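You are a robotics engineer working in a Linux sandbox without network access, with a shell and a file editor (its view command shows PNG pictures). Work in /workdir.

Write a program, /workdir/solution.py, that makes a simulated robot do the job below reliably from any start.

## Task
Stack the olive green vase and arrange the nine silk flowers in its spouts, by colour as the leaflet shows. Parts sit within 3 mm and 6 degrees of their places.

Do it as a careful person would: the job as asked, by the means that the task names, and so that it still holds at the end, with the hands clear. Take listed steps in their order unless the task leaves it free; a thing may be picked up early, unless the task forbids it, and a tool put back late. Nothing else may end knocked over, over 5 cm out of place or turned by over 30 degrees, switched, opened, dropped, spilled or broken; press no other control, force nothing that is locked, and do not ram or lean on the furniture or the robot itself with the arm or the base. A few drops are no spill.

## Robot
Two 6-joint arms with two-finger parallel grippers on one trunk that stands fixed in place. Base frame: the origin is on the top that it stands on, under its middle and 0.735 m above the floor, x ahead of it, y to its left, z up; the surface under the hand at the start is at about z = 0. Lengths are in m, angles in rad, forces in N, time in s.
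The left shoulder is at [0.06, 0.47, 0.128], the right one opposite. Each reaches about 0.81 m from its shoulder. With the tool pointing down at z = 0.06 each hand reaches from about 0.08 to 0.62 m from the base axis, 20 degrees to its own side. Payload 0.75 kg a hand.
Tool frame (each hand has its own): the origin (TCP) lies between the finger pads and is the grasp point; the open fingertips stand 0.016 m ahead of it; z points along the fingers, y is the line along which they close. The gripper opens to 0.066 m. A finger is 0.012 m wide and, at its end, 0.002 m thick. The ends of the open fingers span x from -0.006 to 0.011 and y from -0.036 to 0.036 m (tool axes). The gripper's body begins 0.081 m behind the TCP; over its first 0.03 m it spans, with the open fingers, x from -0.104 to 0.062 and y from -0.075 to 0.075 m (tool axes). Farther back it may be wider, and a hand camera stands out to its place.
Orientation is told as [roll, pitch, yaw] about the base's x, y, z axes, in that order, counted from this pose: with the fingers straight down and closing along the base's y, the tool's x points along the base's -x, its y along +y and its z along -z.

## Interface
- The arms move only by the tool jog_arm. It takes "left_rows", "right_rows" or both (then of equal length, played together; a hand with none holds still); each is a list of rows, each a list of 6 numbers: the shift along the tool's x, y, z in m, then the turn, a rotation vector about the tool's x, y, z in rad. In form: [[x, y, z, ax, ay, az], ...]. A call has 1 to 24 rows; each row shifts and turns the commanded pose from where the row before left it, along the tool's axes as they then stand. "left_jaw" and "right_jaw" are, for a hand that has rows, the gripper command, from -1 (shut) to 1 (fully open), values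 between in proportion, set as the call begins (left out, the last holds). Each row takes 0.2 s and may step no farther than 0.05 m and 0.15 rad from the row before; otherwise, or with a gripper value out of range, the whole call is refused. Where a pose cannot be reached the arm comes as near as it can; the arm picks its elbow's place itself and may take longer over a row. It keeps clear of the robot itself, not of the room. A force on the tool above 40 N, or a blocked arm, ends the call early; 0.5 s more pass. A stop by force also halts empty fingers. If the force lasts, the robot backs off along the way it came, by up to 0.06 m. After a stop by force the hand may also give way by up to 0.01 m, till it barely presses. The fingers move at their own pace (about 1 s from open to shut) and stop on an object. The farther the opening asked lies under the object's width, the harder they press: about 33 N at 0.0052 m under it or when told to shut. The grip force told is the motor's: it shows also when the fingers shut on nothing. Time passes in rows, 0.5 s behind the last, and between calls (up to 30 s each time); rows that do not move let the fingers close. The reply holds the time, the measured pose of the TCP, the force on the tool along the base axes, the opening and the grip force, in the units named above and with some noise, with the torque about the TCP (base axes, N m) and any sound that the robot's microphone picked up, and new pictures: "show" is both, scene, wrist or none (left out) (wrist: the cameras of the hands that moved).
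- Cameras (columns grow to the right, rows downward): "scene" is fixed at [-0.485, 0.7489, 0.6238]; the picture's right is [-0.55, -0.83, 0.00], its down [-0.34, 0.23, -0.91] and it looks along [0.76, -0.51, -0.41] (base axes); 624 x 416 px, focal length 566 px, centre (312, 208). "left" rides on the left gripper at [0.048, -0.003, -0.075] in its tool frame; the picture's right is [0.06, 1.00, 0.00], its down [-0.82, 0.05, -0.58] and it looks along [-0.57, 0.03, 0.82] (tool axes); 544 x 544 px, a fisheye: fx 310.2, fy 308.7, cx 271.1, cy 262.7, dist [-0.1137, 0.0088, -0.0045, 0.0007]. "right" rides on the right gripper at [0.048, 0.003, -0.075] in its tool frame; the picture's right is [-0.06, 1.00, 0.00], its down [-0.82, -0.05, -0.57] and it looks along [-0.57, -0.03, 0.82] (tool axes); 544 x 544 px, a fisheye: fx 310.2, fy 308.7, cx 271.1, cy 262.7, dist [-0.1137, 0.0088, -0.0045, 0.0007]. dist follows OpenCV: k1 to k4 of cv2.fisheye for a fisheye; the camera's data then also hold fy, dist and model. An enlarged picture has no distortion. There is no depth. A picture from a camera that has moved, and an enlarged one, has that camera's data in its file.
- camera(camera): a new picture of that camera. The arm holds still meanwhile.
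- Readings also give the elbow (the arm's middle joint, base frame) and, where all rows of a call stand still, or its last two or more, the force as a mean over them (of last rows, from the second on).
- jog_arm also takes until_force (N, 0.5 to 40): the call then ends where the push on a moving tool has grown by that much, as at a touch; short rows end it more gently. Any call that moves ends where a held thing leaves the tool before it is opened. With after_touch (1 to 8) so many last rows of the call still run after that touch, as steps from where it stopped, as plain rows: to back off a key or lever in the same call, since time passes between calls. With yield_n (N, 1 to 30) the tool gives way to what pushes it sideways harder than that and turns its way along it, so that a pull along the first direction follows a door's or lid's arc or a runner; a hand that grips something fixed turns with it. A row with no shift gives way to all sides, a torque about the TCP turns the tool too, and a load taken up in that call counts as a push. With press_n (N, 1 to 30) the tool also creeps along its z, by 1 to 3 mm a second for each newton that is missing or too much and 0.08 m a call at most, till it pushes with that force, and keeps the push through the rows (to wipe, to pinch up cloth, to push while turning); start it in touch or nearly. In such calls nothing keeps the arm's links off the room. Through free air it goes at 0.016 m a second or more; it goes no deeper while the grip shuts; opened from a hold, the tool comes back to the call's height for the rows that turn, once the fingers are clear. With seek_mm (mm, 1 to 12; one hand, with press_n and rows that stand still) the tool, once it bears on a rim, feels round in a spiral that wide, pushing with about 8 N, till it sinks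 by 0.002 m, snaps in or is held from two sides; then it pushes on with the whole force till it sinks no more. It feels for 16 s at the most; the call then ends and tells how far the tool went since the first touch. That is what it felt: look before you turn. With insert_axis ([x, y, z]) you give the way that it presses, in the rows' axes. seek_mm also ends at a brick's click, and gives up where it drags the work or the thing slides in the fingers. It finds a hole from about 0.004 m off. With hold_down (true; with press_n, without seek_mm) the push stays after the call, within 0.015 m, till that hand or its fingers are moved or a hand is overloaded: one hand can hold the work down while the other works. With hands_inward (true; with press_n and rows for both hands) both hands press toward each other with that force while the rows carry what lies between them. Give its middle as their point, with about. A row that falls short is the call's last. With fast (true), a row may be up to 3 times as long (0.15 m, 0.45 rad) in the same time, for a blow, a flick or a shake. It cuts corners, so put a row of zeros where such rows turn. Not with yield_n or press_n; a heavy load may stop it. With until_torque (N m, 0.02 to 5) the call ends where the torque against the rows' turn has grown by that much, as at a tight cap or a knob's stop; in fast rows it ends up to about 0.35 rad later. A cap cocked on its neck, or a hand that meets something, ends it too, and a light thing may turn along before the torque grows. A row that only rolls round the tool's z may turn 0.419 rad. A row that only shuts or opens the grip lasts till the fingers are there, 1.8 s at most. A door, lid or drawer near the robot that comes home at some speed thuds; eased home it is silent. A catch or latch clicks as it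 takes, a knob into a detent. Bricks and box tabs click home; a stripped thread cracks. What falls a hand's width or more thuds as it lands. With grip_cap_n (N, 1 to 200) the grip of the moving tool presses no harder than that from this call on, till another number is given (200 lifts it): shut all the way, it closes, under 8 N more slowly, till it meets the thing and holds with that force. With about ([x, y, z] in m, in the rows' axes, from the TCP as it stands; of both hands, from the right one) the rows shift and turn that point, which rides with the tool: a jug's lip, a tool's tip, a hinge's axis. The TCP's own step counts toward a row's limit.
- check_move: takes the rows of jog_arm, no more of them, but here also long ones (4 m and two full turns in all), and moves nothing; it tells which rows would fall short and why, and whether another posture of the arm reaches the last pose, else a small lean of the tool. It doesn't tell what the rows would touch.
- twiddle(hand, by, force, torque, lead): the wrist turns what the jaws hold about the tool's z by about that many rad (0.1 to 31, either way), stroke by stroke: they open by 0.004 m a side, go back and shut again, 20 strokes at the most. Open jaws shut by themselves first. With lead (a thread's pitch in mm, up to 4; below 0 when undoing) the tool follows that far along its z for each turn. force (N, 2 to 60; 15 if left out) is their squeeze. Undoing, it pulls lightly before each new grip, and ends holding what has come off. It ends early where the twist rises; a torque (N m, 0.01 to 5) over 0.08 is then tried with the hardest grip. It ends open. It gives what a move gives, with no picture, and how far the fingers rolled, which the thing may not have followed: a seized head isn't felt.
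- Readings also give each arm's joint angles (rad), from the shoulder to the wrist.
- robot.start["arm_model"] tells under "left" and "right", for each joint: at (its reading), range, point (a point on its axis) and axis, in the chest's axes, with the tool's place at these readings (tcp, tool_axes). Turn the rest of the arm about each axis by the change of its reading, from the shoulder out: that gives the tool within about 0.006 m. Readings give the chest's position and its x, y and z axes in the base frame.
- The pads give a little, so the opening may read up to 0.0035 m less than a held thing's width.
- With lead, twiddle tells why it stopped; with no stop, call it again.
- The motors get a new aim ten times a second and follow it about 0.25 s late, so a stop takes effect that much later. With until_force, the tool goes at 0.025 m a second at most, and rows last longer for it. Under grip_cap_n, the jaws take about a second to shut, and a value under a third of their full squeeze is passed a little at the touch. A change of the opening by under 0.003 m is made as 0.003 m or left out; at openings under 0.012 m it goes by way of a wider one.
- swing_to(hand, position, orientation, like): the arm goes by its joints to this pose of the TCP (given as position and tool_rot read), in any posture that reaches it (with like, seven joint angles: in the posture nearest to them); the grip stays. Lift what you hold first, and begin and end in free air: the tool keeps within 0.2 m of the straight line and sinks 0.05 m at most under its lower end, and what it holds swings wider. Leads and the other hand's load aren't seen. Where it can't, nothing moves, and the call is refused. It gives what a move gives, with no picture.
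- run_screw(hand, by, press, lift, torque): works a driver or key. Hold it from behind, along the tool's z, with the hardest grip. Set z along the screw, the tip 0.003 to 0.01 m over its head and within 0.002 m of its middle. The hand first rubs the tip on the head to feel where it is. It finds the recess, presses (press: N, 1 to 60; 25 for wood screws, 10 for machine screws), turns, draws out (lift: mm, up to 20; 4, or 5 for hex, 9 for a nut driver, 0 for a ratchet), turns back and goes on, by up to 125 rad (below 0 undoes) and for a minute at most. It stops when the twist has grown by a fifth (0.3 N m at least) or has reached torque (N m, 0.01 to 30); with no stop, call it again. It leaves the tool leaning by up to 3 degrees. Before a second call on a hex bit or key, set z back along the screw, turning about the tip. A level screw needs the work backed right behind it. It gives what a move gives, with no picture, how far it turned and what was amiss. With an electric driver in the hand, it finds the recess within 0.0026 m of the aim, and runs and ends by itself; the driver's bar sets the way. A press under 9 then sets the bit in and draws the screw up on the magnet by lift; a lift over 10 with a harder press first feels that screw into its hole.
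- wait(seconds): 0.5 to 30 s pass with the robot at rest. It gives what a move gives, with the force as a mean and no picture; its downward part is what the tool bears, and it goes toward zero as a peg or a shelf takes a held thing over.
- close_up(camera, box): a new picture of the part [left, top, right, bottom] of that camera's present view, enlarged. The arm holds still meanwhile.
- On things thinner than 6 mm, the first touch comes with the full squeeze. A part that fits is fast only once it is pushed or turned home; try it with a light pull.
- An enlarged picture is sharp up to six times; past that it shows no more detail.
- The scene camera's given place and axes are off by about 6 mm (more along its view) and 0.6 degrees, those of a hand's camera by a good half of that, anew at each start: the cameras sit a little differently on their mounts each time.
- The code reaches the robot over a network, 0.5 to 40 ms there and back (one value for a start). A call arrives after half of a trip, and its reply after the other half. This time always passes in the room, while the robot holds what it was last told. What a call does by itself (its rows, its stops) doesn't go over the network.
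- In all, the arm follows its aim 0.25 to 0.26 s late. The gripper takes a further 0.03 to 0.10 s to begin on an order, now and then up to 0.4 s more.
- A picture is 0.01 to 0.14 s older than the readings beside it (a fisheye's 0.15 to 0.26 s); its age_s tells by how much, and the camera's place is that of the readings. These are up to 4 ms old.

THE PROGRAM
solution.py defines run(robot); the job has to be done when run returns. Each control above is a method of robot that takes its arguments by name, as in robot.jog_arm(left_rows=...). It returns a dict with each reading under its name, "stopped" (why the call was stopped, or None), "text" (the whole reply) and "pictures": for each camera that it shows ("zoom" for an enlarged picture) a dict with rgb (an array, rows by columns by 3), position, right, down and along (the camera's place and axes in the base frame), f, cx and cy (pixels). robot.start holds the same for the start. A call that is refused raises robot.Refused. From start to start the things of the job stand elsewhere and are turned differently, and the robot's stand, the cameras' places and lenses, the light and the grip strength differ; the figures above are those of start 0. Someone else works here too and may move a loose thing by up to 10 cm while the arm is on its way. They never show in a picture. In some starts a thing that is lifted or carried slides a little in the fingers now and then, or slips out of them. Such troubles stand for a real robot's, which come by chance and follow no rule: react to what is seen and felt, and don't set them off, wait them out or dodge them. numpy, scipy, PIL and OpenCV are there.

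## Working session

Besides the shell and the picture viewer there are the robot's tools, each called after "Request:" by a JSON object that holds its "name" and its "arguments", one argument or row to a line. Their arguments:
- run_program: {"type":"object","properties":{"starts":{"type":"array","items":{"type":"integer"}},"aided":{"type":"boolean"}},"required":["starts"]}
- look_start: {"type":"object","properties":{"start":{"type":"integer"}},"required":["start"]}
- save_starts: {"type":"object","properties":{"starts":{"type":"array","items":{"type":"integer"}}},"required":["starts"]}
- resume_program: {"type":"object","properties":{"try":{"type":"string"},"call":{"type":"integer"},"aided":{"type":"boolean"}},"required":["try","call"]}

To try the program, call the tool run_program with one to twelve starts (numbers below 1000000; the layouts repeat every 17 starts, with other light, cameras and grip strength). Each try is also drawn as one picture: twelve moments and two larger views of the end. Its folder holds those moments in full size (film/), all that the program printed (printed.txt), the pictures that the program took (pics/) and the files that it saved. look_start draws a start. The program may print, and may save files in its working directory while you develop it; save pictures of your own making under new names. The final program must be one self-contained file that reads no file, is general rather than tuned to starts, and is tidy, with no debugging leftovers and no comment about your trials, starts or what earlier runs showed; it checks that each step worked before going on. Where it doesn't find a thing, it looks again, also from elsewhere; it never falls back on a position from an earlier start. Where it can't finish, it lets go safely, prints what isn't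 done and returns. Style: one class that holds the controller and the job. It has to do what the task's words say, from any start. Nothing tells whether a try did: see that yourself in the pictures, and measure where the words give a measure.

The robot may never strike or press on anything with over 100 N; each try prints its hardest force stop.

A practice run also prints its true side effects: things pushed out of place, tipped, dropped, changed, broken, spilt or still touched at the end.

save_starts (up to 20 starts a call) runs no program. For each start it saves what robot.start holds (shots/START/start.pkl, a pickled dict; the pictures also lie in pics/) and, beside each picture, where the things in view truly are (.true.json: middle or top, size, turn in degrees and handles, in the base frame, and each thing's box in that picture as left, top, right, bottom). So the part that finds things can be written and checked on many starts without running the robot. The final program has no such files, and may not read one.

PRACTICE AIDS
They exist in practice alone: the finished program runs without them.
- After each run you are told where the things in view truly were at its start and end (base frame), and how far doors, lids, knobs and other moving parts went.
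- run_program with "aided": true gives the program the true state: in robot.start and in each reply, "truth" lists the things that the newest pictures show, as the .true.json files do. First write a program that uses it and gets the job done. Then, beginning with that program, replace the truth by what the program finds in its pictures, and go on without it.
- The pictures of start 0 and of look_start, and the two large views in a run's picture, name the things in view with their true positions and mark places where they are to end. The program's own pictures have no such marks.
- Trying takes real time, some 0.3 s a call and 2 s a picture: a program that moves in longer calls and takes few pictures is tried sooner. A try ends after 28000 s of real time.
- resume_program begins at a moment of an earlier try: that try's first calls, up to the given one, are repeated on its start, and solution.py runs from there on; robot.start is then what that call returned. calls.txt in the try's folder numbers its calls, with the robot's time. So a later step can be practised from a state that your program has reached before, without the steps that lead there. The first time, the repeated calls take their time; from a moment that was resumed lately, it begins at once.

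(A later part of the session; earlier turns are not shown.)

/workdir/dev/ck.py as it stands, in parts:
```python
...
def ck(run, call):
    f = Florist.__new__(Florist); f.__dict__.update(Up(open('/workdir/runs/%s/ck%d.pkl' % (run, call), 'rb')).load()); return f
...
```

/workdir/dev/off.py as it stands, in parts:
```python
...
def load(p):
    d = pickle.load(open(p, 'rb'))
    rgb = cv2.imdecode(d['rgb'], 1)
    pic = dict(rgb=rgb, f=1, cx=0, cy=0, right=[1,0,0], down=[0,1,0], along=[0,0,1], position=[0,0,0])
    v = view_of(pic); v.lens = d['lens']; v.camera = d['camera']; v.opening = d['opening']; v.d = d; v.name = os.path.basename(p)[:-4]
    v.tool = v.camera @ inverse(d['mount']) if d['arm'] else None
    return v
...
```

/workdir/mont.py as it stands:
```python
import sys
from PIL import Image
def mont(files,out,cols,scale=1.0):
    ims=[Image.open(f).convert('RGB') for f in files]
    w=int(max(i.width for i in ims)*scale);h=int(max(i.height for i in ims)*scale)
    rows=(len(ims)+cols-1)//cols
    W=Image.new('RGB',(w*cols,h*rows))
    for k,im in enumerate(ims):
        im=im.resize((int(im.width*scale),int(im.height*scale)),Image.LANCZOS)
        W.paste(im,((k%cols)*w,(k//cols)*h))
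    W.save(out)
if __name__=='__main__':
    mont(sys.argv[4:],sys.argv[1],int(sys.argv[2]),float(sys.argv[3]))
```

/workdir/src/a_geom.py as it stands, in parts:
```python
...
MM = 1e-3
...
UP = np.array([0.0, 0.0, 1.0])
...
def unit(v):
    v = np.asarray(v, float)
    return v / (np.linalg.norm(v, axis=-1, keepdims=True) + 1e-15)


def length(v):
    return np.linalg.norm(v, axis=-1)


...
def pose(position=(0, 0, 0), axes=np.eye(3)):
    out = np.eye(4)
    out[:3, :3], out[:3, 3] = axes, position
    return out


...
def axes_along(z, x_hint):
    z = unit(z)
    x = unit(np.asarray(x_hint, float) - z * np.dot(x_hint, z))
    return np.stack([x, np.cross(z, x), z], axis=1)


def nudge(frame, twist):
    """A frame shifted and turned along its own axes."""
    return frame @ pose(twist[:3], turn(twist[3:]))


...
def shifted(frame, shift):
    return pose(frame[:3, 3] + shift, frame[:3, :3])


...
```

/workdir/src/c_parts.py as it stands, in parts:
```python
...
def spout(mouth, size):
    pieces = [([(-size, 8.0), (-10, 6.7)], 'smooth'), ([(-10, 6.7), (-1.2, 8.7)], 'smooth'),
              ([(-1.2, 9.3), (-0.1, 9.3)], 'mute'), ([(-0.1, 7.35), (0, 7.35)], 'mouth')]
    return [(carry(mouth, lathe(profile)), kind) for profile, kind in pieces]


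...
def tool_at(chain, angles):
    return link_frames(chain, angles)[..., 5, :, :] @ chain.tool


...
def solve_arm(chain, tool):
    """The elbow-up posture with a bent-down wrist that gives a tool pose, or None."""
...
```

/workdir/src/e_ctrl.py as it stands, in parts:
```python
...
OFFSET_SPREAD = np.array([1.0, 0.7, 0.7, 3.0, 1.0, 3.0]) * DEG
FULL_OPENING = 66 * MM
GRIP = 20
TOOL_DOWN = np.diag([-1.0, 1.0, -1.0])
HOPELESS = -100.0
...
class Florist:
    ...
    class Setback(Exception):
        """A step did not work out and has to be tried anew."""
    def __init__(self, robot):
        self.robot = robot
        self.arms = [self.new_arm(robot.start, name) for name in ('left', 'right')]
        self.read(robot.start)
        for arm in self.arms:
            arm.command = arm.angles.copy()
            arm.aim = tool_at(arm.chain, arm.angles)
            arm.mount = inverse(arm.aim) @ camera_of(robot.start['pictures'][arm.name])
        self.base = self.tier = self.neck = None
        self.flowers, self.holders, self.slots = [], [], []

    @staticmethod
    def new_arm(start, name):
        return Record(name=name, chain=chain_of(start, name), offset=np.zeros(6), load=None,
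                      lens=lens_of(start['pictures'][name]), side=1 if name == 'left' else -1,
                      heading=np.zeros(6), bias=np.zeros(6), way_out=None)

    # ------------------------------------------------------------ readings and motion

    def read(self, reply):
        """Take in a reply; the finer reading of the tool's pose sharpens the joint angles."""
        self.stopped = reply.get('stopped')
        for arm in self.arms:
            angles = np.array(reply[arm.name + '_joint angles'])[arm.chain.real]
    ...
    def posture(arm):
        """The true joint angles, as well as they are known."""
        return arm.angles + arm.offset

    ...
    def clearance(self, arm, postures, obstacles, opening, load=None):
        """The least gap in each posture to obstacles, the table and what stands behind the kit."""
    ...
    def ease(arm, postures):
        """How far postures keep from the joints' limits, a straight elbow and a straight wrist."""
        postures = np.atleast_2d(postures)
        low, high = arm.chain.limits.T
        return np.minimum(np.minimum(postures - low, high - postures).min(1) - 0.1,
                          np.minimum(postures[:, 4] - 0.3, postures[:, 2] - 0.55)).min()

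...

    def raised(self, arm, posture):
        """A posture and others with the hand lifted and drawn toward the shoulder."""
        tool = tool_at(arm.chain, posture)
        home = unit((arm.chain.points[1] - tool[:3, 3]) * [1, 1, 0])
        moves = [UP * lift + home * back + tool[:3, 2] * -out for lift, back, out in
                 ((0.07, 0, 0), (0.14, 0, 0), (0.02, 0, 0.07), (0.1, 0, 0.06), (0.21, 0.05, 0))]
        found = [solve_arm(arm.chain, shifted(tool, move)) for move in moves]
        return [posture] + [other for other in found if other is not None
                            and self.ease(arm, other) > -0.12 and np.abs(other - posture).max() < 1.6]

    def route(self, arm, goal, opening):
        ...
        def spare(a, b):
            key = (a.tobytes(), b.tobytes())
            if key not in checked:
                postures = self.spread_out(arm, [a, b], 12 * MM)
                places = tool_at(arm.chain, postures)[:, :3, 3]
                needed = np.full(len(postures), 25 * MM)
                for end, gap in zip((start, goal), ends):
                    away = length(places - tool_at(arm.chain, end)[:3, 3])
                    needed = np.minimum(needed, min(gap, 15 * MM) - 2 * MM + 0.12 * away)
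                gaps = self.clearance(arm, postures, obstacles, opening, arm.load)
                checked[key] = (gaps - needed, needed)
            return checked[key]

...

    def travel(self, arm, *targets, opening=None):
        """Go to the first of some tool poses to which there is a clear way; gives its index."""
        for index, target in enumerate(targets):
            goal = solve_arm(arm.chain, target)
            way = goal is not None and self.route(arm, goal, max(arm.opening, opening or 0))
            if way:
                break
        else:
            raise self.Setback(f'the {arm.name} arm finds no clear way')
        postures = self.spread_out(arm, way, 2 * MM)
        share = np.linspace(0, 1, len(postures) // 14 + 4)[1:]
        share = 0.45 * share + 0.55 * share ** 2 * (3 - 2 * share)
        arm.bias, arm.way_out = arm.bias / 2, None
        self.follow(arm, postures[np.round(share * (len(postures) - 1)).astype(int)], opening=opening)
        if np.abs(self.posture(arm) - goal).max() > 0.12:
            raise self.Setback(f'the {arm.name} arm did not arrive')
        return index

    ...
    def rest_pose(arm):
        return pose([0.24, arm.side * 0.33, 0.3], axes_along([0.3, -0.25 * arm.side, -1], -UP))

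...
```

```bash
cd /workdir && cat dev/hooks.py dev/t5.py dev/off.py dev/ck.py dev/p2.py dev/p3.py dev/p4.py dev/p7.py mk.sh; ls runs; nproc
```

```text
# ======== development hooks (not part of the final program)
import pickle, time, os
np.set_printoptions(precision=1, suppress=True, linewidth=220)
LOG = open('log.txt', 'w')
T0 = time.time()
CALLS = [0]
VIEWS = []; LOADS = []
SENDS = []
VERBOSE = False
def log(*a):
    print('%4d %4.0fs' % (CALLS[0], time.time() - T0), *a, file=LOG, flush=True)
class Spy:
    def __init__(s, r): s._r = r; s.start = r.start; s.Refused = r.Refused; s.last = r.start; s.truth = None
    def __getattr__(s, n):
        f = getattr(s._r, n)
        def call(**k):
            CALLS[0] += 1
            r = f(**k)
            if 'time' in r: s.last = r
            if r.get('truth'): s.truth = r['truth']
            if r.get('stopped'): log('STOPPED', n, r['stopped'])
            return r
        return call
_track = track
def track(view, body, frame, stiffness, screens=(), search=0, **k):
    fit = _track(view, body, frame, stiffness, screens, search, **k)
    if hasattr(view, 'fits'): view.fits.append((body, frame, fit.frame, fit.match, fit.count, screens, stiffness))
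    return fit
def flush_views():
    os.makedirs('v', exist_ok=True)
    for v in VIEWS:
        im = (255 * (v.rgb[..., ::-1] / 255.) ** 0.7).astype(np.uint8).copy()
        best = {}
        for f in v.fits:
            key = (len(f[0].points), tuple(np.round(f[2][:3, 3] / 0.05)))
            if key not in best or f[3] > best[key][3]: best[key] = f
        for k, (body, f0, f1, m, n, screens, _) in enumerate(best.values()):
            e = outline(v.lens, body, f1, screens, 3)
            px, _ = on_picture(v.lens, e, f1)
            for p, g in zip(px, e.green): im[int(round(p[1])), int(round(p[0]))] = (255, 0, 255) if g else (255, 255, 0)
            if len(px): cv2.putText(im, '%.2f' % m, tuple(np.clip(px.mean(0), 12, 500).astype(int)), 0, 0.45, (0, 255, 255), 1)
        cv2.putText(im, '%d %s' % (v.call, v.arm.name if v.arm else 'scene'), (4, 14), 0, 0.5, (0, 255, 255), 1)
        cv2.imwrite('v/%04d.jpg' % v.call, im, [cv2.IMWRITE_JPEG_QUALITY, 92])
        pickle.dump(dict(rgb=cv2.imencode('.png', v.rgb)[1], lens=v.lens, camera=v.camera, opening=v.opening, arm=v.arm and v.arm.name, mount=v.arm and v.arm.mount,
                         fits=[(len(f[0].points),) + f[1:5] + f[6:] for f in v.fits]), open('v/%04d.pkl' % v.call, 'wb'))
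    VIEWS.clear(); pickle.dump(SENDS, open('sends.pkl', 'wb'))
class Dev(Florist):
    def look(self, *a, **k):
        flush_views()
        v = super().look(*a, **k); v.fits = []; v.call = CALLS[0]; VIEWS.append(v)
        return v
    def follow(self, arm, postures, **k):
        q0 = self.posture(arm)
        super().follow(arm, postures, **k)
        e = twist_between(tool_at(arm.chain, postures[-1]), self.tool(arm))
        if VERBOSE: log('  move', arm.name[0], len(postures), 'd%.0f' % (length(tool_at(arm.chain, q0)[:3, 3] - self.tool(arm)[:3, 3]) * 1e3), 'err', e[:3] * 1e3, 'dq', np.round((postures[-1] - q0) * 1e3).astype(int), 'qerr', np.round((self.posture(arm) - postures[-1]) * 1e3).astype(int), 'o%.1f' % (arm.opening * 1e3))
    def send(self, arm, commands, *a, **k):
        try: super().send(arm, commands, *a, **k)
        finally:
            L = self.robot.last
            SENDS.append(dict(call=CALLS[0], arm=arm.name, command=arm.command.copy(), angles=arm.angles.copy(), F=L[arm.name + '_wrist_force'], M=L[arm.name + '_torque'], commands=np.array(commands), bias=np.copy(arm.bias), chain=arm.chain, t=L['time']))
    def sight(self, *a, **k):
        r = super().sight(*a, **k); log('  SIGHT', show(r), LOADS[-1], last_matches(2), truth(self, a[0].load)); return r
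    def locate(self, arm, thing, *a):
        try: super().locate(arm, thing, *a)
        finally: log('  LOCATE', show(thing.frame), last_matches())
    def fit_load(self, view, *a):
        try: super().fit_load(view, *a)
        finally:
            L = view.arm.load; p = carry(L.frame, UP * L.pivot)
            LOADS.append('pad %s lean %.1f side %.1f' % ((p - PAD) * 1e3, np.arccos(-L.frame[2, 2]) / DEG, L.frame[1, 2] / DEG))
            if a[0] > 1: log('  LOAD', LOADS[-1], last_matches(1), 'o%.1f' % (view.arm.opening * 1e3))
    def choose(self, step):
        c = super().choose(step)
        if c: log('CHOSE', step, c[2].name, c[0].colour, 'slot', c[0].seat[:3, 3] * 1e3, 'thing', c[1].frame[:3, 3] * 1e3)
        return c
    def check(self, arm, slot):
        r = None
        try: r = super().check(arm, slot); return r
        finally: log('  CHECK', r is not None and show(r), last_matches(4), truth(self, at=carry(self.base.frame @ slot.seat, UP * slot.part.middle)))
    def checkpoint(self):
        p = Pk(open('ck%d.pkl' % CALLS[0], 'wb')); p.dump({k: v for k, v in self.__dict__.items() if k != 'robot'}); log('CHECKPOINT')
PARTS = dict(BASE=BASE, TIER=TIER, NECK=NECK, FLOWER=FLOWER, FH=FLOWER_HOLDER, NH=NECK_HOLDER)
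class Pk(pickle.Pickler):
    def persistent_id(s, o): return next((k for k, v in PARTS.items() if v is o), None)
class Up(pickle.Unpickler):
    def persistent_load(s, k): return PARTS[k]
def resume(robot, run, call):
    f = Dev.__new__(Dev); f.robot = Spy(robot); f.__dict__.update(Up(open('/workdir/runs/%s/ck%d.pkl' % (run, call), 'rb')).load()); CALLS[0] = call
    return f
def last_matches(n=3):
    return ' '.join('%.2f/%d' % f[3:5] for f in VIEWS[-1].fits[-n:]) if VIEWS else ''
TRUTH0 = {}
def truth(f, load=None, at=None):
    if load: at = carry([f.tool(a) for a in f.arms if a.load is load][0] @ load.frame, UP * load.part.middle)
    t = f.robot.truth
    if not t: return ''
    t = t['things'] if isinstance(t, dict) else t
    return ' | '.join('%s %s z%s y%.0f t%s' % (x['name'][-4:], (np.array(x['centre']) * 1e3).round().astype(int).tolist(), [round(1e3 * z) for z in x['foot_top_z']], x['yaw'], x.get('tilt')) for x in t
                      if x['name'] not in ('leaflet', 'flower kit board') and np.hypot(x['centre'][0] - .252, x['centre'][1] + .028) < 0.15
                      and (at is None or x['name'] == 'spouted vase' or length(np.array(x['centre']) - at) < 0.028))
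def show(f):
    return '%s yaw %.1f tilt %.1f' % ((f[:3, 3] * 1e3).round(1), yaw_of(f) / DEG, np.arccos(min(1, f[2, 2])) / DEG)
def run(robot):
    f = Dev(Spy(robot))
    try:
        f.calibrate(); log('CAL', show(f.base.frame), [a.offset / DEG for a in f.arms], [round(a.mount_match, 2) for a in f.arms])
        f.survey(); log('SURVEY', [(t.colour or t.part.name, (t.frame[:2, 3] * 1e3).round().astype(int).tolist()) for t in f.things()])
        f.slots = f.make_slots()
        for step in (2, 3, 4, 5, 5, 5, 5, 6, 6, 6, 6):
            f.checkpoint()
            f.fill(step)
        f.make_room()
        log('DONE')
    except f.Setback as e:
        log('SETBACK', e); print('SETBACK', e); f.checkpoint()
        for a in f.arms: f.look(a)
        robot.camera(camera='scene')
    finally:
        flush_views()
# offline harness
import glob, pickle, sys, os
src = ''.join(open(f).read() for f in sorted(glob.glob('/workdir/src/[a-y]_*.py')))
exec(compile(src, 'all_src', 'exec'))
np.set_printoptions(precision=1, suppress=True, linewidth=200)
TRUE = [('white',.158,.269),('white',.251,.289),('white',.458,-.301),('white',.458,-.205),('yellow',.281,.198),('yellow',.362,-.229),('orange',.344,.309),('orange',.373,.218),('orange',.292,-.336)]
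def load(p):
    d = pickle.load(open(p, 'rb'))
    rgb = cv2.imdecode(d['rgb'], 1)
    pic = dict(rgb=rgb, f=1, cx=0, cy=0, right=[1,0,0], down=[0,1,0], along=[0,0,1], position=[0,0,0])
    v = view_of(pic); v.lens = d['lens']; v.camera = d['camera']; v.opening = d['opening']; v.d = d; v.name = os.path.basename(p)[:-4]
    v.tool = v.camera @ inverse(d['mount']) if d['arm'] else None
    return v
def draw(v, items, scale=1, gamma=0.7):
    im = (255 * (v.rgb[..., ::-1] / 255.) ** gamma).astype(np.uint8)
    im = cv2.resize(im, None, fx=scale, fy=scale, interpolation=cv2.INTER_CUBIC)
    for body, frame, screens in items:
        e = outline(v.lens, body, frame, screens, 3)
        px, _ = on_picture(v.lens, e, frame)
        for p, g in zip((px + .5) * scale - .5, e.green): im[int(round(p[1])), int(round(p[0]))] = (255, 0, 255) if g else (255, 255, 0)
    return im
exec(open('/workdir/dev/off.py').read())
import time
PARTS = dict(BASE=BASE, TIER=TIER, NECK=NECK, FLOWER=FLOWER, FH=FLOWER_HOLDER, NH=NECK_HOLDER)
class Up(pickle.Unpickler):
    def persistent_load(s, k): return PARTS[k]
def ck(run, call):
    f = Florist.__new__(Florist); f.__dict__.update(Up(open('/workdir/runs/%s/ck%d.pkl' % (run, call), 'rb')).load()); return f
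def show(f): return '%s yaw %.1f tilt %.1f' % ((f[:3, 3] * 1e3).round(1), yaw_of(f) / DEG, np.arccos(min(1, f[2, 2])) / DEG)
exec(open('/workdir/dev/ck.py').read())
f = ck('020_start3', 135)
for step in (4,5,5,5,5,6,6,6,6):
    t = time.time()
    slot, thing, arm, grasp = f.choose(step)
    tk = f.spins_to_take(arm, thing, grasp); st = f.spins_to_set(arm, slot, grasp, thing)
    print(step, arm.name, slot.colour, (f.base.frame @ slot.seat)[:3, 3] * 1e3, thing.frame[:2, 3] * 1e3, [g is grasp for g in FLOWER.grasps], 'take', len(tk), np.round(tk[0], 2), 'set', len(st), np.round(st[0], 2), '%.1fs' % (time.time() - t))
    slot.thing, thing.slot, thing.holder = thing, slot, None; thing.frame = f.base.frame @ slot.seat
exec(open('/workdir/dev/ck.py').read())
run, a, b = sys.argv[1], int(sys.argv[2]), int(sys.argv[3])
S = pickle.load(open('runs/%s/sends.pkl' % run, 'rb'))
for s in S:
    if a <= s['call'] <= b:
        T = tool_at(s['chain'], s['angles']); C = tool_at(s['chain'], s['command'])
        print(s['call'], s['arm'], 't', s['t'], 'pos', T[:3, 3] * 1e3, 'cmd-pos', (C[:3, 3] - T[:3, 3]) * 1e3, 'q', s['angles'] / DEG, 'dq', (s['command'] - s['angles']) * 1e3, 'bias', s['bias'] * 1e3, 'F', s['F'])
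        if len(s['commands']) > 6:
            for q in s['commands'][::3]:
                T = tool_at(s['chain'], q); print('      ', T[:3, 3] * 1e3, 'z', np.round(T[:3, 2], 2) * 100, 'x', np.round(T[:3, 0], 2) * 100, q / DEG)
exec(open('/workdir/dev/off.py').read())
import re
for run in sys.argv[1:]:
    print(run); seat = None; first = 0
    for line in open('runs/%s/log.txt' % run):
        if 'CHOSE' in line:
            step = int(line.split()[3]); p = np.array(re.search(r'slot \[(.*?)\]', line).group(1).split(), float) * MM; first = 0; who = line.split()[4]
            tier = lifted(BASE_SOCKET, -TIER.depth); neck = lifted(tier @ TIER_SOCKET, -NECK.depth)
            c = [tier, neck, lifted(neck @ NECK_MOUTH, -0.035)] + [lifted(tier @ m, -0.035) for m in TIER_MOUTHS] + [lifted(m, -0.035) for m in BASE_MOUTHS]
            seat = min(c, key=lambda s: length(s[:3, 3] - p))
        m = re.search(r'SIGHT \[(.*?)\] yaw (\S+) tilt (\S+).*lean (\S+).* (?:gold|aisy|neck|tier) \[(.*?)\] z\S+ \S+ y\S+ t(\S+) \| vase \[(.*?)\].* y(\S+)', line)
        if m and step >= 3:
            first += 1
            if first != 2: continue
            est = np.array(m.group(1).split(), float); spin = float(m.group(2))
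            mid = np.array(eval(m.group(5)), float) * MM; v = np.array(eval(m.group(7))) * MM
            S = upright(v, (float(m.group(8)) + 90) * DEG) @ seat
            t = carry(inverse(S), mid) * 1e3 - [0, 0, 58 if step > 3 else 37]
            e = turn(-UP * spin * DEG) @ (est - t)
            print('  step', step, who[0], 'est-true (depth, side, axial)', e, 'lean', m.group(4), 'tilt est', m.group(3), 'true', m.group(6))
exec(open('/workdir/dev/ck.py').read())
f = ck('022_start23', 422); arm = f.arms[0]
start = f.posture(arm); goal = solve_arm(arm.chain, f.rest_pose(arm)); ob = f.obstacles(arm)
print(start / DEG, goal / DEG, f.clearance(arm, [start, goal], ob, arm.opening) * 1e3)
for r in f.raised(arm, start):
    print(r / DEG, f.clearance(arm, f.spread_out(arm, [start, r, goal], 0.012), ob, arm.opening) * 1e3)
#!/bin/bash
# mk.sh [dev tail]: builds solution.py
cd /workdir
if [ -n "$1" ]; then cat src/[a-y]_*.py dev/hooks.py dev/$1 > solution.py; else cat src/[a-z]_*.py > solution.py; fi
python3 -m py_compile solution.py && date
002_start1
003_start1
004_start1
005_start1
006_start1
006_start2
007_start1
008_start1
008_start6
009_start3
009_start6
010_start3
011_start3
012_start3
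013_start3
014_start3
015_start3
016_start3
016_start6
017_start6
018_start3
019_start3
020_start3
021_start3
022_start20
022_start21
022_start22
022_start23
2
```

```bash
cd /workdir && grep -n "6\.7)" src/*.py && python3 - <<'EOF'
import re
p='src/c_parts.py'; s=open(p).read()
old="[([(-size, 8.0), (-10, 6.7)], 'smooth'), ([(-10, 6.7), (-1.2, 8.7)], 'smooth'),"
assert old in s
s=s.replace(old,"[([(-size, 8.0), (-10, 6.8)], 'smooth'), ([(-10, 6.8), (-1.2, 8.6)], 'smooth'),")
open(p,'w').write(s)
EOF
cat runs/022_start21/log.txt | cut -c1-260 | head -40; ls runs/022_start21 runs/022_start21/v | head -70
```

```text
src/c_parts.py:12:    pieces = [([(-size, 8.0), (-10, 6.7)], 'smooth'), ([(-10, 6.7), (-1.2, 8.7)], 'smooth'),
  34   52s CAL [248.1 -26.7  10. ] yaw 12.8 tilt 0.0 [array([-0.9, -0.3, -0. ,  2. ,  1.8,  1.5]), array([ 1. ,  0.1, -0.1, -0.1, -1.1, -1. ])] [np.float64(0.97), np.float64(0.74)]
  56   91s SURVEY [('vase base', [248, -27]), ('vase tier', [182, 136]), ('vase neck', [255, -206]), ('orange', [337, 310]), ('orange', [369, 218]), ('yellow', [276, 201]), ('white', [456, -200]), ('white', [460, -296]), ('yellow', [358, -227]), ('orange', [29
  56   91s CHECKPOINT
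  56   91s CHOSE 2 left None slot [ 0.   0.  57.2] thing [182.1 136.1  10. ]
  58   95s   LOCATE [181.7 139.5   8.9] yaw 12.9 tilt 1.3 0.89/361 0.52/359
  60   96s   LOCATE [181.4 139.1   8.8] yaw 12.9 tilt 1.2 0.84/457
  65  100s   LOCATE [182.  139.    8.7] yaw 13.0 tilt 1.0 0.79/365
  71  106s   LOAD pad [-0.7  0.2  0. ] lean 9.4 side 0.3 0.31/349 o31.4
  74  113s   LOAD pad [-0.9  0.3  0.9] lean 9.4 side 0.4 0.47/149 o31.4
  74  113s   SIGHT [ 3.2  1.7 39.9] yaw -89.3 tilt 0.3 pad [-0.9  0.3  0.9] lean 9.4 side 0.4 0.84/161 0.47/149 tier [255, -25, 157] z[109, 205] y-78 t1 | vase [252, -28, 59] z[10, 109] y-78 t0
  80  120s   SIGHT [-0.  -0.4 16.9] yaw -90.0 tilt 0.2 pad [-0.9  0.3  0.6] lean 9.4 side 0.4 0.92/237 0.79/270 tier [252, -28, 133] z[86, 181] y-79 t0 | vase [252, -28, 59] z[10, 109] y-78 t0
  83  124s   SIGHT [ 0.2 -0.8  7.7] yaw -89.8 tilt 0.1 pad [-0.9  0.3  0.6] lean 9.3 side 0.4 0.86/253 0.75/273 tier [252, -28, 124] z[76, 171] y-79 t0 | vase [252, -28, 59] z[10, 109] y-78 t0
  86  127s   SIGHT [ 0.2 -0.5 -0.4] yaw -90.0 tilt 0.5 pad [-1.   0.3  0.5] lean 9.1 side 0.4 0.84/268 0.72/275 tier [252, -27, 116] z[68, 163] y-79 t0 | vase [252, -28, 59] z[10, 109] y-78 t0
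  92  132s   CHECK [ 0.2  0.8 -1.4] yaw -0.7 tilt 1.1 0.89/382 0.88/372 0.75/377 0.58/384 tier [252, -27, 115] z[68, 163] y-79 t0 | vase [252, -28, 59] z[10, 109] y-78 t0
  92  132s CHECKPOINT
  92  132s CHOSE 3 right None slot [  0.    0.  114.7] thing [ 254.7 -206.    10. ]
  97  141s   LOCATE [ 252.1 -203.3   11. ] yaw 12.8 tilt 0.2 0.76/207 0.65/203
  99  143s   LOCATE [ 252.  -203.4   11.6] yaw 12.5 tilt 0.3 0.77/269
 104  146s   LOCATE [ 252.5 -203.    11.8] yaw 12.6 tilt 0.5 0.80/285
 111  154s   LOAD pad [ 0.3 -0.5  0.4] lean 46.6 side 0.0 0.41/221 o15.0
 114  164s   LOAD pad [ 0.3 -0.5  0.4] lean 46.6 side 0.0 0.26/122 o15.7
 114  164s SETBACK the vase neck is not in the hand as it was
 114  164s CHECKPOINT
runs/022_start21:
calls.txt
ck114.pkl
ck56.pkl
ck92.pkl
film
film.png
log.txt
pics
printed.txt
sends.pkl
solution.py
v

runs/022_start21/v:
0001.jpg
0001.pkl
0002.jpg
0002.pkl
0005.jpg
0005.pkl
0006.jpg
0006.pkl
0008.jpg
0008.pkl
0009.jpg
0009.pkl
0011.jpg
0011.pkl
0012.jpg
0012.pkl
0014.jpg
0014.pkl
0015.jpg
0015.pkl
0017.jpg
0017.pkl
0018.jpg
0018.pkl
0020.jpg
0020.pkl
0021.jpg
0021.pkl
0026.jpg
0026.pkl
0028.jpg
0028.pkl
0030.jpg
0030.pkl
0032.jpg
0032.pkl
0034.jpg
0034.pkl
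0036.jpg
0036.pkl
0037.jpg
0037.pkl
0039.jpg
0039.pkl
0040.jpg
0040.pkl
0041.jpg
0041.pkl
0044.jpg
0044.pkl
0046.jpg
0046.pkl
0048.jpg
0048.pkl
0050.jpg
```

View /workdir/start0/pics/000_scene.png

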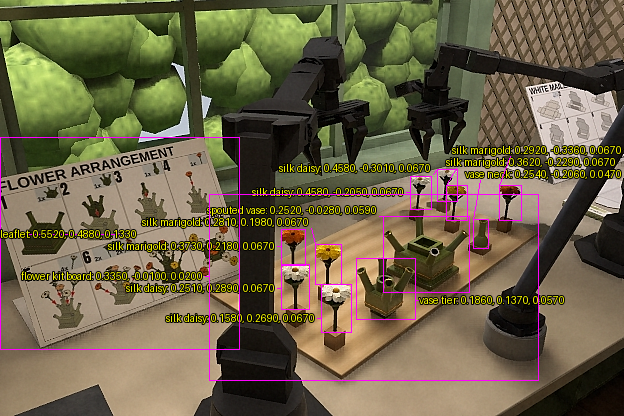

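```bash
cd /workdir && ls runs/00[1-6]*/ runs/00[1-5]*/pics | head -120; ls pics; cat dev/e1.py dev/e2.py
```

```text
runs/002_start1/:
pics

runs/002_start1/pics:
000_left.json
000_left.png
000_right.json
000_right.png
000_scene.json
000_scene.png

runs/003_start1/:
calls.txt
film
film.png
pics
printed.txt
solution.py

runs/003_start1/pics:
000_left.json
000_left.png
000_right.json
000_right.png
000_scene.json
000_scene.png
001_zoom.json
001_zoom.png
002_zoom.json
002_zoom.png
003_zoom.json
003_zoom.png
004_zoom.json
004_zoom.png
005_zoom.json
005_zoom.png
006_zoom.json
006_zoom.png
007_zoom.json
007_zoom.png

runs/004_start1/:
calls.txt
film
film.png
log.pkl
pics
printed.txt
solution.py

runs/004_start1/pics:
000_left.json
000_left.png
000_right.json
000_right.png
000_scene.json
000_scene.png
032_right.json
032_right.png
033_zoom.json
033_zoom.png
035_right.json
035_right.png
036_zoom.json
036_zoom.png
038_right.json
038_right.png
039_zoom.json
039_zoom.png
042_right.json
042_right.png
043_zoom.json
043_zoom.png
045_right.json
045_right.png
046_scene.json
046_scene.png

runs/005_start1/:
calls.txt
film
film.png
log.pkl
pics
printed.txt
solution.py

runs/005_start1/pics:
000_left.json
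000_left.png
000_right.json
000_right.png
000_scene.json
000_scene.png

runs/006_start1/:
calls.txt
film
film.png
log.pkl
pics
printed.txt
solution.py

runs/006_start2/:
calls.txt
film
film.png
log.pkl
pics
printed.txt
solution.py
def run(robot):
    import os
    print(os.getcwd(), os.path.exists('/workdir/dev/base.py'))
    d=Dev(robot); t0=time.time()
    h='right'
    p,R=d.cmd[h]
    for i in range(3): d.go(h,p,R,tag='zero')
    print(d.last['text'])
    d.go('left',[0.25,0.33,0.28],R0)
    for dx in [0.001,0.002,0.003,0.004,0.006,0.008,0.006,0.004,0.002,0,-0.002,-0.004]:
        d.go(h,p+[dx,0,0],R,tag='dx%g'%dx)
    for dx in [0.002,0.004,0.006,0.008,0.006,0.004,0.002,0,-0.002,-0.004]:
        d.go(h,p+[-0.004,0,dx],R,tag='dz%g'%dx)
    print('real',time.time()-t0)
    V=np.array([0.252,-0.028,0.06])
    for az,el,dist in [(90,60,0.12),(90,35,0.14),(50,45,0.13),(130,45,0.13)]:
        a,e=np.radians([az,el])
        z=np.array([np.cos(a)*np.cos(e),np.sin(a)*np.cos(e),-np.sin(e)])
        Rr=frame(z,[0,0,-1])
        pp=V-z*dist+[0,0,0.05]
        d.go(h,pp+[0,0,0.0],Rr,hold=2,tag='view')
        print(d.last['right_joint angles'])
        d.pic(h); d.pic(h,[130,20,410,300])
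    d.go(h,d.cmd[h][0],hold=5,jaw=-0.85); d.pic(h); d.pic('scene')
    print('real',time.time()-t0)
    d.save()
def run(robot):
    d=Dev(robot); h='right'; K=Kin(robot.start,h)
    d.rep=lambda *a: None
    d.go('left',[0.25,0.33,0.28],R0)
    a,e=np.radians([120,45])
    z=np.array([np.cos(a)*np.cos(e),np.sin(a)*np.cos(e),-np.sin(e)])
    d.go(h,[0.3,-0.11,0.22],frame(z,[0,0,-1]),hold=2)
    L=[]
    q0=K.ik(*d.cmd[h],q6(d.last,h))
    def step(q,tag,hold=0,**kw):
        d.go(h,*K.fk(q),hold=hold,**kw); L.append(dict(tag=tag,qc=q.copy(),r={k:v for k,v in d.last.items() if k!='pictures'}))
    step(q0,'init')
    for j in range(6):
        q=q0.copy()
        for s in [1]*10+[0]*2+[-1]*20+[0]*2+[1]*10:
            q[j]+=s*0.003; step(q,'j%d'%j)
    for j in range(3):
        q=q0.copy()
        for s in [0.03,0,0,-0.03,0,0,-0.03,0,0,0.03,0,0,0.1,0,0,-0.1,0,0]:
            q[j]+=s; step(q,'b%d'%j)
    pickle.dump((L,{k:v for k,v in robot.start.items() if k!='pictures'}),open('log.pkl','wb'))
```

```bash
cd /workdir && cat runs/003_start1/solution.py | tail -20; python3 mont.py /tmp/l.png 4 0.45 runs/003_start1/pics/00[1-7]_zoom.png
```

```text
import numpy as np
def run(robot):
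    print(robot.start.keys())
    for b in [[15,140,245,330],[15,160,130,260],[110,150,240,250],[25,230,140,325],[130,210,245,305],[345,215,495,325],[260,220,360,365]]:
        r=robot.close_up(camera='scene',box=b)
        print({k:(v if k!='rgb' else v.shape) for k,v in r['pictures']['zoom'].items()}, r['time'] if 'time' in r else None)
    print(r['text'])
    print(robot.start['truth'])
```

View /tmp/l.png

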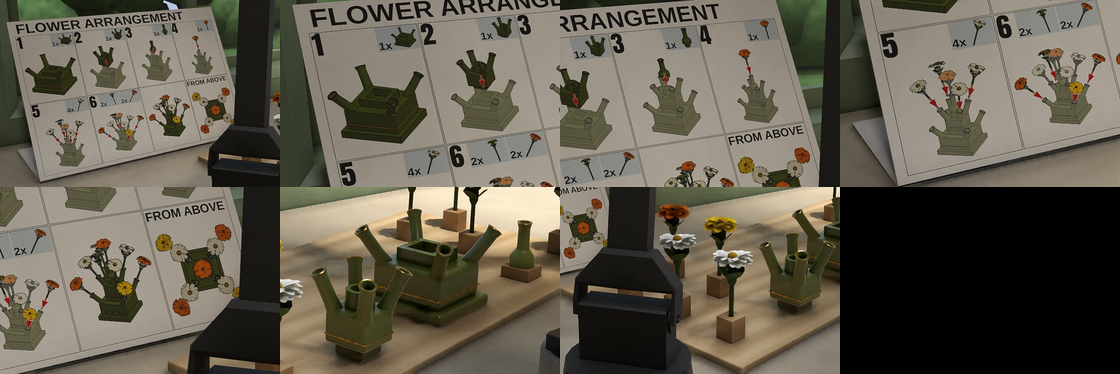

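```bash
cd /workdir && ls shots/0 shots/0/pics; python3 - <<'EOF'
import json,glob,cv2,numpy as np
ims=[]
for s in sorted(glob.glob('shots/*'),key=lambda p:int(p.split('/')[1])):
    t=json.load(open(s+'/pics/000_scene.true.json'))
    t=t['things'] if isinstance(t,dict) else t
    L=[x for x in t if x['name']=='leaflet']
    L=[x for x in L if x['centre'][1]>0][0]
    b=[v for k,v in L.items() if 'box' in k][0]
    im=cv2.imread(s+'/pics/000_scene.png')
    r=int(b[2]); c=im[200:320,max(r-150,0):r+10]
    c=cv2.resize(c,(256,192),interpolation=cv2.INTER_CUBIC)
    c=np.clip(c.astype(float)*200/np.percentile(c,90),0,255).astype(np.uint8)
    ims.append(c)
while len(ims)%5: ims.append(ims[0]*0)
cv2.imwrite('/tmp/l.png',np.vstack([np.hstack(ims[i:i+5]) for i in range(0,len(ims),5)]))
EOF
```

```text
shots/0:
pics
start.pkl

shots/0/pics:
000_left.json
000_left.png
000_left.true.json
000_right.json
000_right.png
000_right.true.json
000_scene.json
000_scene.png
000_scene.true.jsonTraceback (most recent call last):
  File "<stdin>", line 7, in <module>
IndexError: list index out of range
```

View /tmp/l.png

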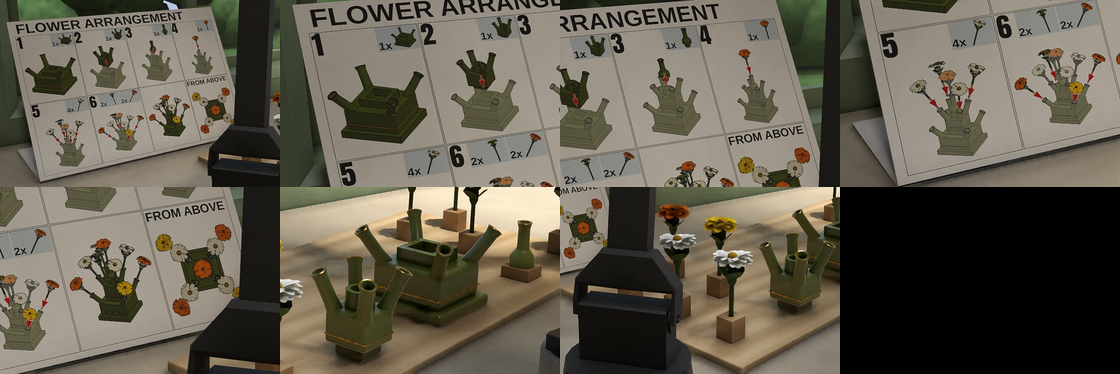

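```bash
cd /workdir && python3 - <<'EOF'
import json,glob,cv2,numpy as np
ims=[]
for s in sorted(glob.glob('shots/*'),key=lambda p:int(p.split('/')[1])):
    t=json.load(open(s+'/pics/000_scene.true.json'))
    t=t['things'] if isinstance(t,dict) else t
    L=[x for x in t if x['name']=='leaflet']
    print(s,[(x['centre'],[v for k,v in x.items() if 'box' in k]) for x in L])
    im=cv2.imread(s+'/pics/000_scene.png')
    c=im[190:330,60:270]
    c=cv2.resize(c,(270,180),interpolation=cv2.INTER_CUBIC)
    c=np.clip(c.astype(float)*200/np.percentile(c,90),0,255).astype(np.uint8)
    ims.append(c)
while len(ims)%5: ims.append(ims[0]*0)
cv2.imwrite('/tmp/l.png',np.vstack([np.hstack(ims[i:i+5]) for i in range(0,len(ims),5)]))
EOF
```

```text
shots/0 [([0.552, 0.488, 0.133], [[0, 137, 239, 349]])]
shots/1 [([0.589, 0.444, 0.133], [[6, 147, 239, 327]])]
shots/2 []
shots/3 [([0.566, 0.431, 0.133], [[230, 121, 364, 235]])]
shots/4 []
shots/5 [([0.553, 0.508, 0.133], [[212, 73, 366, 215]])]
shots/6 [([0.558, 0.421, 0.133], [[0, 128, 257, 353]])]
shots/7 []
shots/8 [([0.567, 0.457, 0.133], [[224, 110, 353, 231]])]
shots/9 [([0.54, 0.512, 0.133], [[0, 153, 231, 364]])]
shots/10 [([0.599, 0.39, 0.133], [[0, 120, 207, 416]])]
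shots/11 [([0.593, 0.443, 0.133], [[0, 126, 211, 416]])]
shots/12 [([0.545, 0.496, 0.133], [[0, 129, 223, 403]])]
shots/13 [([0.564, 0.457, 0.133], [[225, 113, 380, 245]])]
shots/14 [([0.594, 0.407, 0.133], [[0, 119, 230, 398]])]
shots/15 [([0.572, 0.449, 0.133], [[240, 120, 367, 237]])]
shots/16 [([0.566, 0.477, 0.133], [[224, 97, 379, 234]])]
```

View /tmp/l.png

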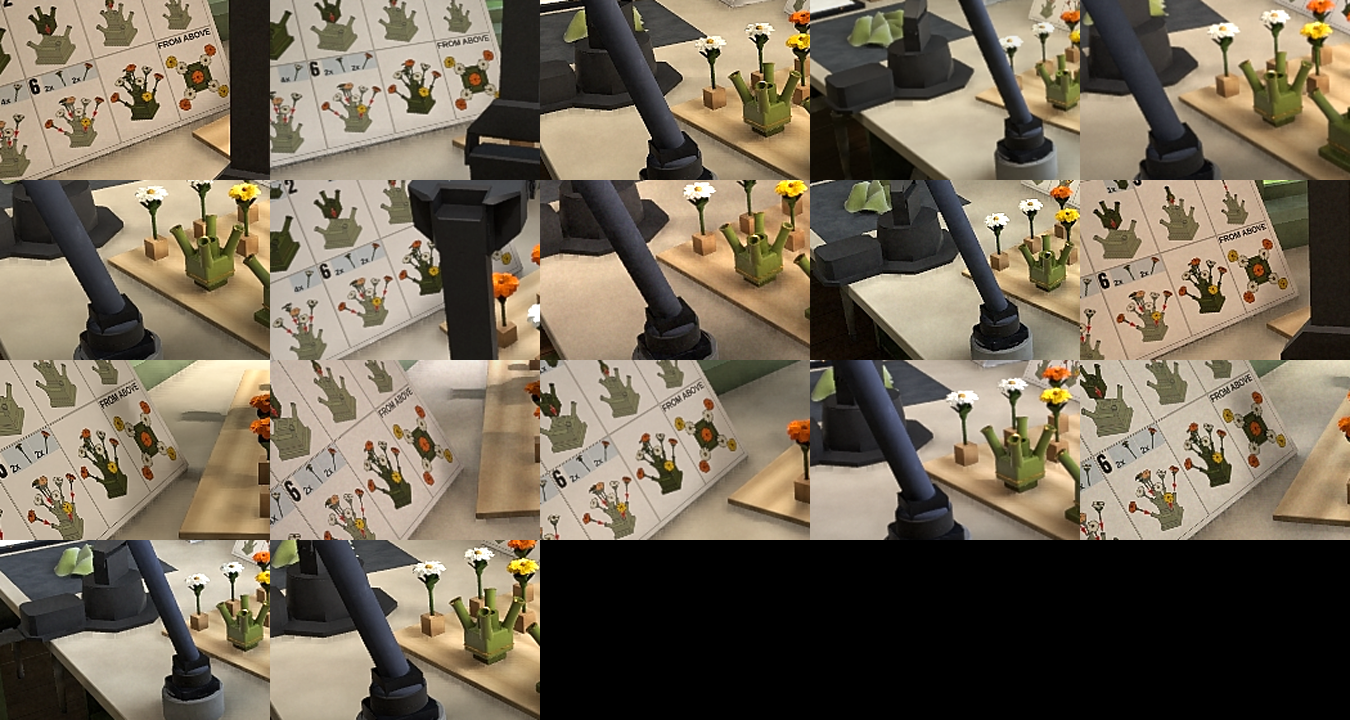

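```bash
cd /workdir && grep -h "LOAD" runs/022_start20/log.txt | cut -c1-120 | awk 'NR%2==1' | head -12; grep -h CHECK\  runs/022_start2[03]/log.txt | cut -c1-150; python3 - <<'EOF'
p='src/e_ctrl.py'; s=open(p).read()
a=s.index("    def raised(self, arm, posture):"); b=s.index("    def travel(self, arm")
s=s[:a]+'''    def raised(self, arm, posture, extra):
        """A posture, others with the hand lifted or drawn back, and extra ones strewn among those."""
        tool = tool_at(arm.chain, posture)
        home = unit((arm.chain.points[1] - tool[:3, 3]) * [1, 1, 0])
        tools = [shifted(tool, UP * lift + home * back - tool[:3, 2] * out) for lift, back, out in
                 ((0.07, 0, 0), (0.14, 0, 0), (0.02, 0, 0.07), (0.1, 0, 0.06), (0.21, 0.05, 0))]
        strewn = self.dice.normal(size=(extra, 6)) * np.repeat([0.04, 0.25], 3)
        tools += [nudge(tools[k % 5], twist) for k, twist in enumerate(strewn)]
        found = [solve_arm(arm.chain, tool) for tool in tools]
        return [posture] + [other for other in found if other is not None
                            and self.ease(arm, other) > -0.12 and np.abs(other - posture).max() < 1.6]

    def route(self, arm, goal, opening, effort):
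        """The corners of a short way to a posture that keeps clear of everything, or None.

        With more effort it tries more corners and then does with narrower margins.
        """
        start, obstacles = self.posture(arm), self.obstacles(arm)
        ends = self.clearance(arm, [start, goal], obstacles, opening, arm.load)
        extra, share = ((0, 1.0), (40, 1.0), (80, 0.5))[effort]
        checked = {}

        def free(a, b):
            key = (a.tobytes(), b.tobytes())
            if key not in checked:
                postures = self.spread_out(arm, [a, b], 12 * MM)
                places = tool_at(arm.chain, postures)[:, :3, 3]
                needed = np.full(len(postures), 25 * MM)
                for end, gap in zip((start, goal), ends):
                    away = length(places - tool_at(arm.chain, end)[:3, 3])
                    needed = np.minimum(needed, min(gap, 15 * MM) - 2 * MM + 0.12 * away)
                gaps = self.clearance(arm, postures, obstacles, opening, arm.load)
                checked[key] = (gaps >= np.minimum(needed, needed * share)).all()
            return checked[key]

        high = solve_arm(arm.chain, pose([0.22, arm.side * 0.24, 0.35], axes_along(
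            [0.4, -0.5 * arm.side, -0.75], -UP)))
        firsts = [first for first in self.raised(arm, start, extra) if free(start, first)]
        lasts = [last for last in self.raised(arm, goal, extra) if free(last, goal)]
        ways = [[start, first, *middle, last, goal]
                for first in firsts for last in lasts for middle in ([], [high])]
        ways = [[a for a, b in zip(way, way[1:] + [None]) if a is not b] for way in ways]
        ways.sort(key=lambda way: length(np.diff(way, axis=0) * JOINT_REACH).sum())
        ways = ways[::len(ways) // 150 + 1]
        return next((way for way in ways if all(free(a, b) for a, b in zip(way, way[1:]))), None)

'''+s[b:]
old=s[s.index("        for index, target in enumerate(targets):"):s.index("        postures = self.spread_out(arm, way, 2 * MM)")]
s=s.replace(old,'''        goals = [solve_arm(arm.chain, target) for target in targets]
        found = ((index, self.route(arm, goal, max(arm.opening, opening or 0), effort))
                 for effort in range(3) for index, goal in enumerate(goals) if goal is not None)
        index, way = next((entry for entry in found if entry[1]), (None, None))
        if not way:
            raise self.Setback(f'the {arm.name} arm finds no clear way')
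''')
s=s.replace("np.abs(self.posture(arm) - goal).max() > 0.12","np.abs(self.posture(arm) - way[-1]).max() > 0.12")
s=s.replace('''    @staticmethod
    def spread_out(arm, corners, step):
        """Postures along straight stretches in joint space, about a step of the hand apart."""
        reach = np.array([0.5, 0.5, 0.4, 0.25, 0.25, 0.2])
        return np.vstack([np.linspace(a, b, int(length((b - a) * reach) / step) + 2)[1:]''','''    @staticmethod
    def spread_out(corners, step):
        """Postures along straight stretches in joint space, about a step of the hand apart."""
        return np.vstack([np.linspace(a, b, int(length((b - a) * JOINT_REACH) / step) + 2)[1:]''')
s=s.replace("self.spread_out(arm, ","self.spread_out(")
s=s.replace("FULL_OPENING = 66 * MM","# How far the hand moves with each joint, roughly, for each radian.\nJOINT_REACH = np.array([0.5, 0.5, 0.4, 0.25, 0.25, 0.2])\nFULL_OPENING = 66 * MM")
s=s.replace("GRIP = 20\n","")
s=s.replace("        self.robot = robot\n","        self.robot = robot\n        self.dice = np.random.default_rng(0)\n")
open(p,'w').write(s)
EOF
cat > dev/p7.py <<'EOF'
exec(open('/workdir/dev/ck.py').read())
f = ck('022_start23', 422); arm = f.arms[0]; f.dice = np.random.default_rng(0)
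goal = solve_arm(arm.chain, f.rest_pose(arm)); ob = f.obstacles(arm)
for effort in (0, 1, 1, 1, 2, 2):
    t = time.time(); way = f.route(arm, goal, arm.opening, effort)
    print(effort, '%.1fs' % (time.time() - t), way and (len(way), (f.clearance(arm, f.spread_out(way, 0.02), ob, arm.opening) * 1e3).round()[:22]))
EOF
python3 dev/p7.py
```

```text
  69  106s   LOAD pad [ 0.5  0.1 -0.1] lean 9.6 side -0.0 0.48/339 o31.3
 116  160s   LOAD pad [-1.9 -0.3  0.8] lean 50.4 side -1.0 0.51/211 o14.9
 174  233s   LOAD pad [-0.2 -0.1  0.7] lean 58.7 side -0.1 0.78/129 o5.0
 217  288s   LOAD pad [-0.4  0.  -1.6] lean 58.1 side 0.1 0.76/133 o4.8
 258  343s   LOAD pad [-1.1  0.1 -1.5] lean 57.7 side -0.0 0.75/130 o4.9
 297  400s   LOAD pad [-1.1  0.  -1. ] lean 59.0 side -0.0 0.74/128 o5.0
 338  472s   LOAD pad [-0.2  0.  -1.7] lean 57.5 side -0.1 0.77/141 o5.2
 384  557s   LOAD pad [-0.2  0.  -0.7] lean 58.1 side -0.0 0.79/140 o5.5
 427  617s   LOAD pad [-1.5  0.  -1.4] lean 59.7 side 0.1 0.80/137 o5.3
 468  671s   LOAD pad [ 0.9 -0.  -0.7] lean 58.8 side 0.6 0.78/145 o7.0
 507  715s   LOAD pad [-0.3 -0.   0.7] lean 56.5 side -0.0 0.75/130 o5.0
  96  137s   CHECK [-0.4 -0.2 -1.3] yaw 0.9 tilt 0.4 0.89/384 0.77/364 0.76/368 0.65/371 tier [252, -27, 115] z[68, 163] y-78 t0 | vase [252, -28, 59]
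 154  210s   CHECK [ 0.4 -0.1 -0.9] yaw 0.3 tilt 0.6 0.78/642 0.91/85 0.92/85 0.38/85 neck [252, -29, 161] z[124, 198] y31 t0 | vase [252, -28, 59] z[
 195  263s   CHECK [ 0.1  0.1 -1.1] yaw -0.1 tilt 0.8 0.79/554 0.97/39 0.76/46 0.81/48 gold [253, -29, 221] z[163, 279] y-36 t3 | vase [252, -28, 59] 
 237  318s   CHECK [-0.6 -0.2 -0.3] yaw -0.0 tilt 3.3 0.77/614 1.00/38 0.80/41 0.82/45 aisy [299, -58, 179] z[116, 242] y-104 t27 | vase [252, -28, 59
 278  374s   CHECK [-0.8  0.1 -1.1] yaw 0.0 tilt 3.2 0.81/670 0.97/35 0.77/39 0.67/42 aisy [204, 2, 179] z[114, 244] y-87 t28 | vase [252, -28, 59] z[
 316  435s   CHECK [-0.1  0.2 -0.3] yaw -0.1 tilt 0.4 0.78/553 0.95/41 0.75/44 0.81/48 aisy [283, 20, 179] z[115, 243] y-53 t28 | vase [252, -28, 59] 
 362  520s   CHECK [-0.9 -0.5 -0.5] yaw 0.0 tilt 3.4 0.73/594 0.67/42 0.41/46 0.82/39 aisy [222, -75, 179] z[115, 244] y-176 t27 | vase [252, -28, 59]
 407  596s   CHECK [-0.1 -0.2 -0.6] yaw 0.0 tilt 1.9 0.73/496 0.82/44 0.71/49 0.70/54 gold [172, 25, 121] z[58, 183] y-72 t40 | vase [252, -28, 59] z[
 448  647s   CHECK [ 0.  -0.2 -0.5] yaw 0.0 tilt 1.4 0.82/479 0.93/46 0.85/52 0.80/54 gold [304, 53, 120] z[61, 180] y153 t40 | vase [252, -28, 59] z[
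 488  697s   CHECK [-1.2 -0.1 -0.5] yaw 0.0 tilt 4.0 0.74/715 0.89/44 0.68/47 0.70/50 gold [201, -108, 121] z[61, 180] y-39 t40 | vase [252, -28, 59] 
  93  139s   CHECK [ 0.4 -0.2 -0.8] yaw -0.6 tilt 0.5 0.87/371 0.83/373 0.80/374 0.79/374 tier [252, -27, 115] z[68, 163] y-78 t0 | vase [252, -28, 59
 136  193s   CHECK [ 0.1 -0.  -0.8] yaw 0.3 tilt 0.8 0.75/607 0.87/98 0.89/98 0.43/96 neck [252, -29, 161] z[124, 198] y31 t0 | vase [252, -28, 59] z[
 177  247s   CHECK [-0.3  0.1 -0.1] yaw 0.0 tilt 1.3 0.77/446 0.81/42 0.77/48 0.69/52 gold [253, -24, 221] z[162, 280] y-98 t4 | vase [252, -28, 59] z
 215  296s   CHECK [-0.3 -0.1 -0.9] yaw -0.0 tilt 2.6 0.73/613 1.00/39 0.82/44 0.77/48 aisy [299, -60, 179] z[117, 242] y-114 t27 | vase [252, -28, 59
 256  352s   CHECK [-1.1  0.  -0.5] yaw -0.0 tilt 3.6 0.75/675 1.00/36 0.75/40 0.73/44 aisy [206, 5, 179] z[114, 244] y-88 t28 | vase [252, -28, 59] z
 293  409s   CHECK [-0.1 -0.  -0.9] yaw -0.0 tilt 1.2 0.83/556 0.98/43 0.73/48 0.69/51 aisy [284, 20, 179] z[115, 243] y-62 t28 | vase [252, -27, 59] 
 339  491s   CHECK [-0.6 -0.3 -0.6] yaw 0.1 tilt 2.2 0.73/592 0.93/40 0.84/43 0.74/47 aisy [219, -74, 179] z[114, 244] y-174 t28 | vase [252, -28, 59]
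 380  568s   CHECK [-0.4 -0.3 -1.7] yaw 0.0 tilt 2.4 0.75/494 0.91/45 0.67/51 0.62/55 gold [172, 25, 121] z[58, 183] y-68 t40 | vase [252, -27, 59] z[
 422  621s   CHECK [ 0.1 -0.1 -1.1] yaw -0.1 tilt 1.0 0.83/470 0.96/45 0.72/50 0.67/54 gold [304, 53, 121] z[63, 178] y149 t40 | vase [252, -27, 59] z
0 0.0s None
1 0.3s None
1 0.2s (3, array([19., 18., 17., 17., 19., 21., 23., 27., 31., 35., 39., 44., 49., 54., 58., 59., 61., 64., 66., 68., 68., 68.]))
1 0.3s None
2 0.3s (4, array([16., 13., 12., 15., 19., 25., 31., 39., 42., 46., 47., 48., 49., 50., 52., 53., 56., 58., 61., 64., 67., 68.]))
2 0.3s (4, array([18., 16., 16., 16., 18., 22., 20., 19., 17., 17., 17., 18., 19., 20., 22., 24., 26., 29., 32., 35., 38., 42.]))
```

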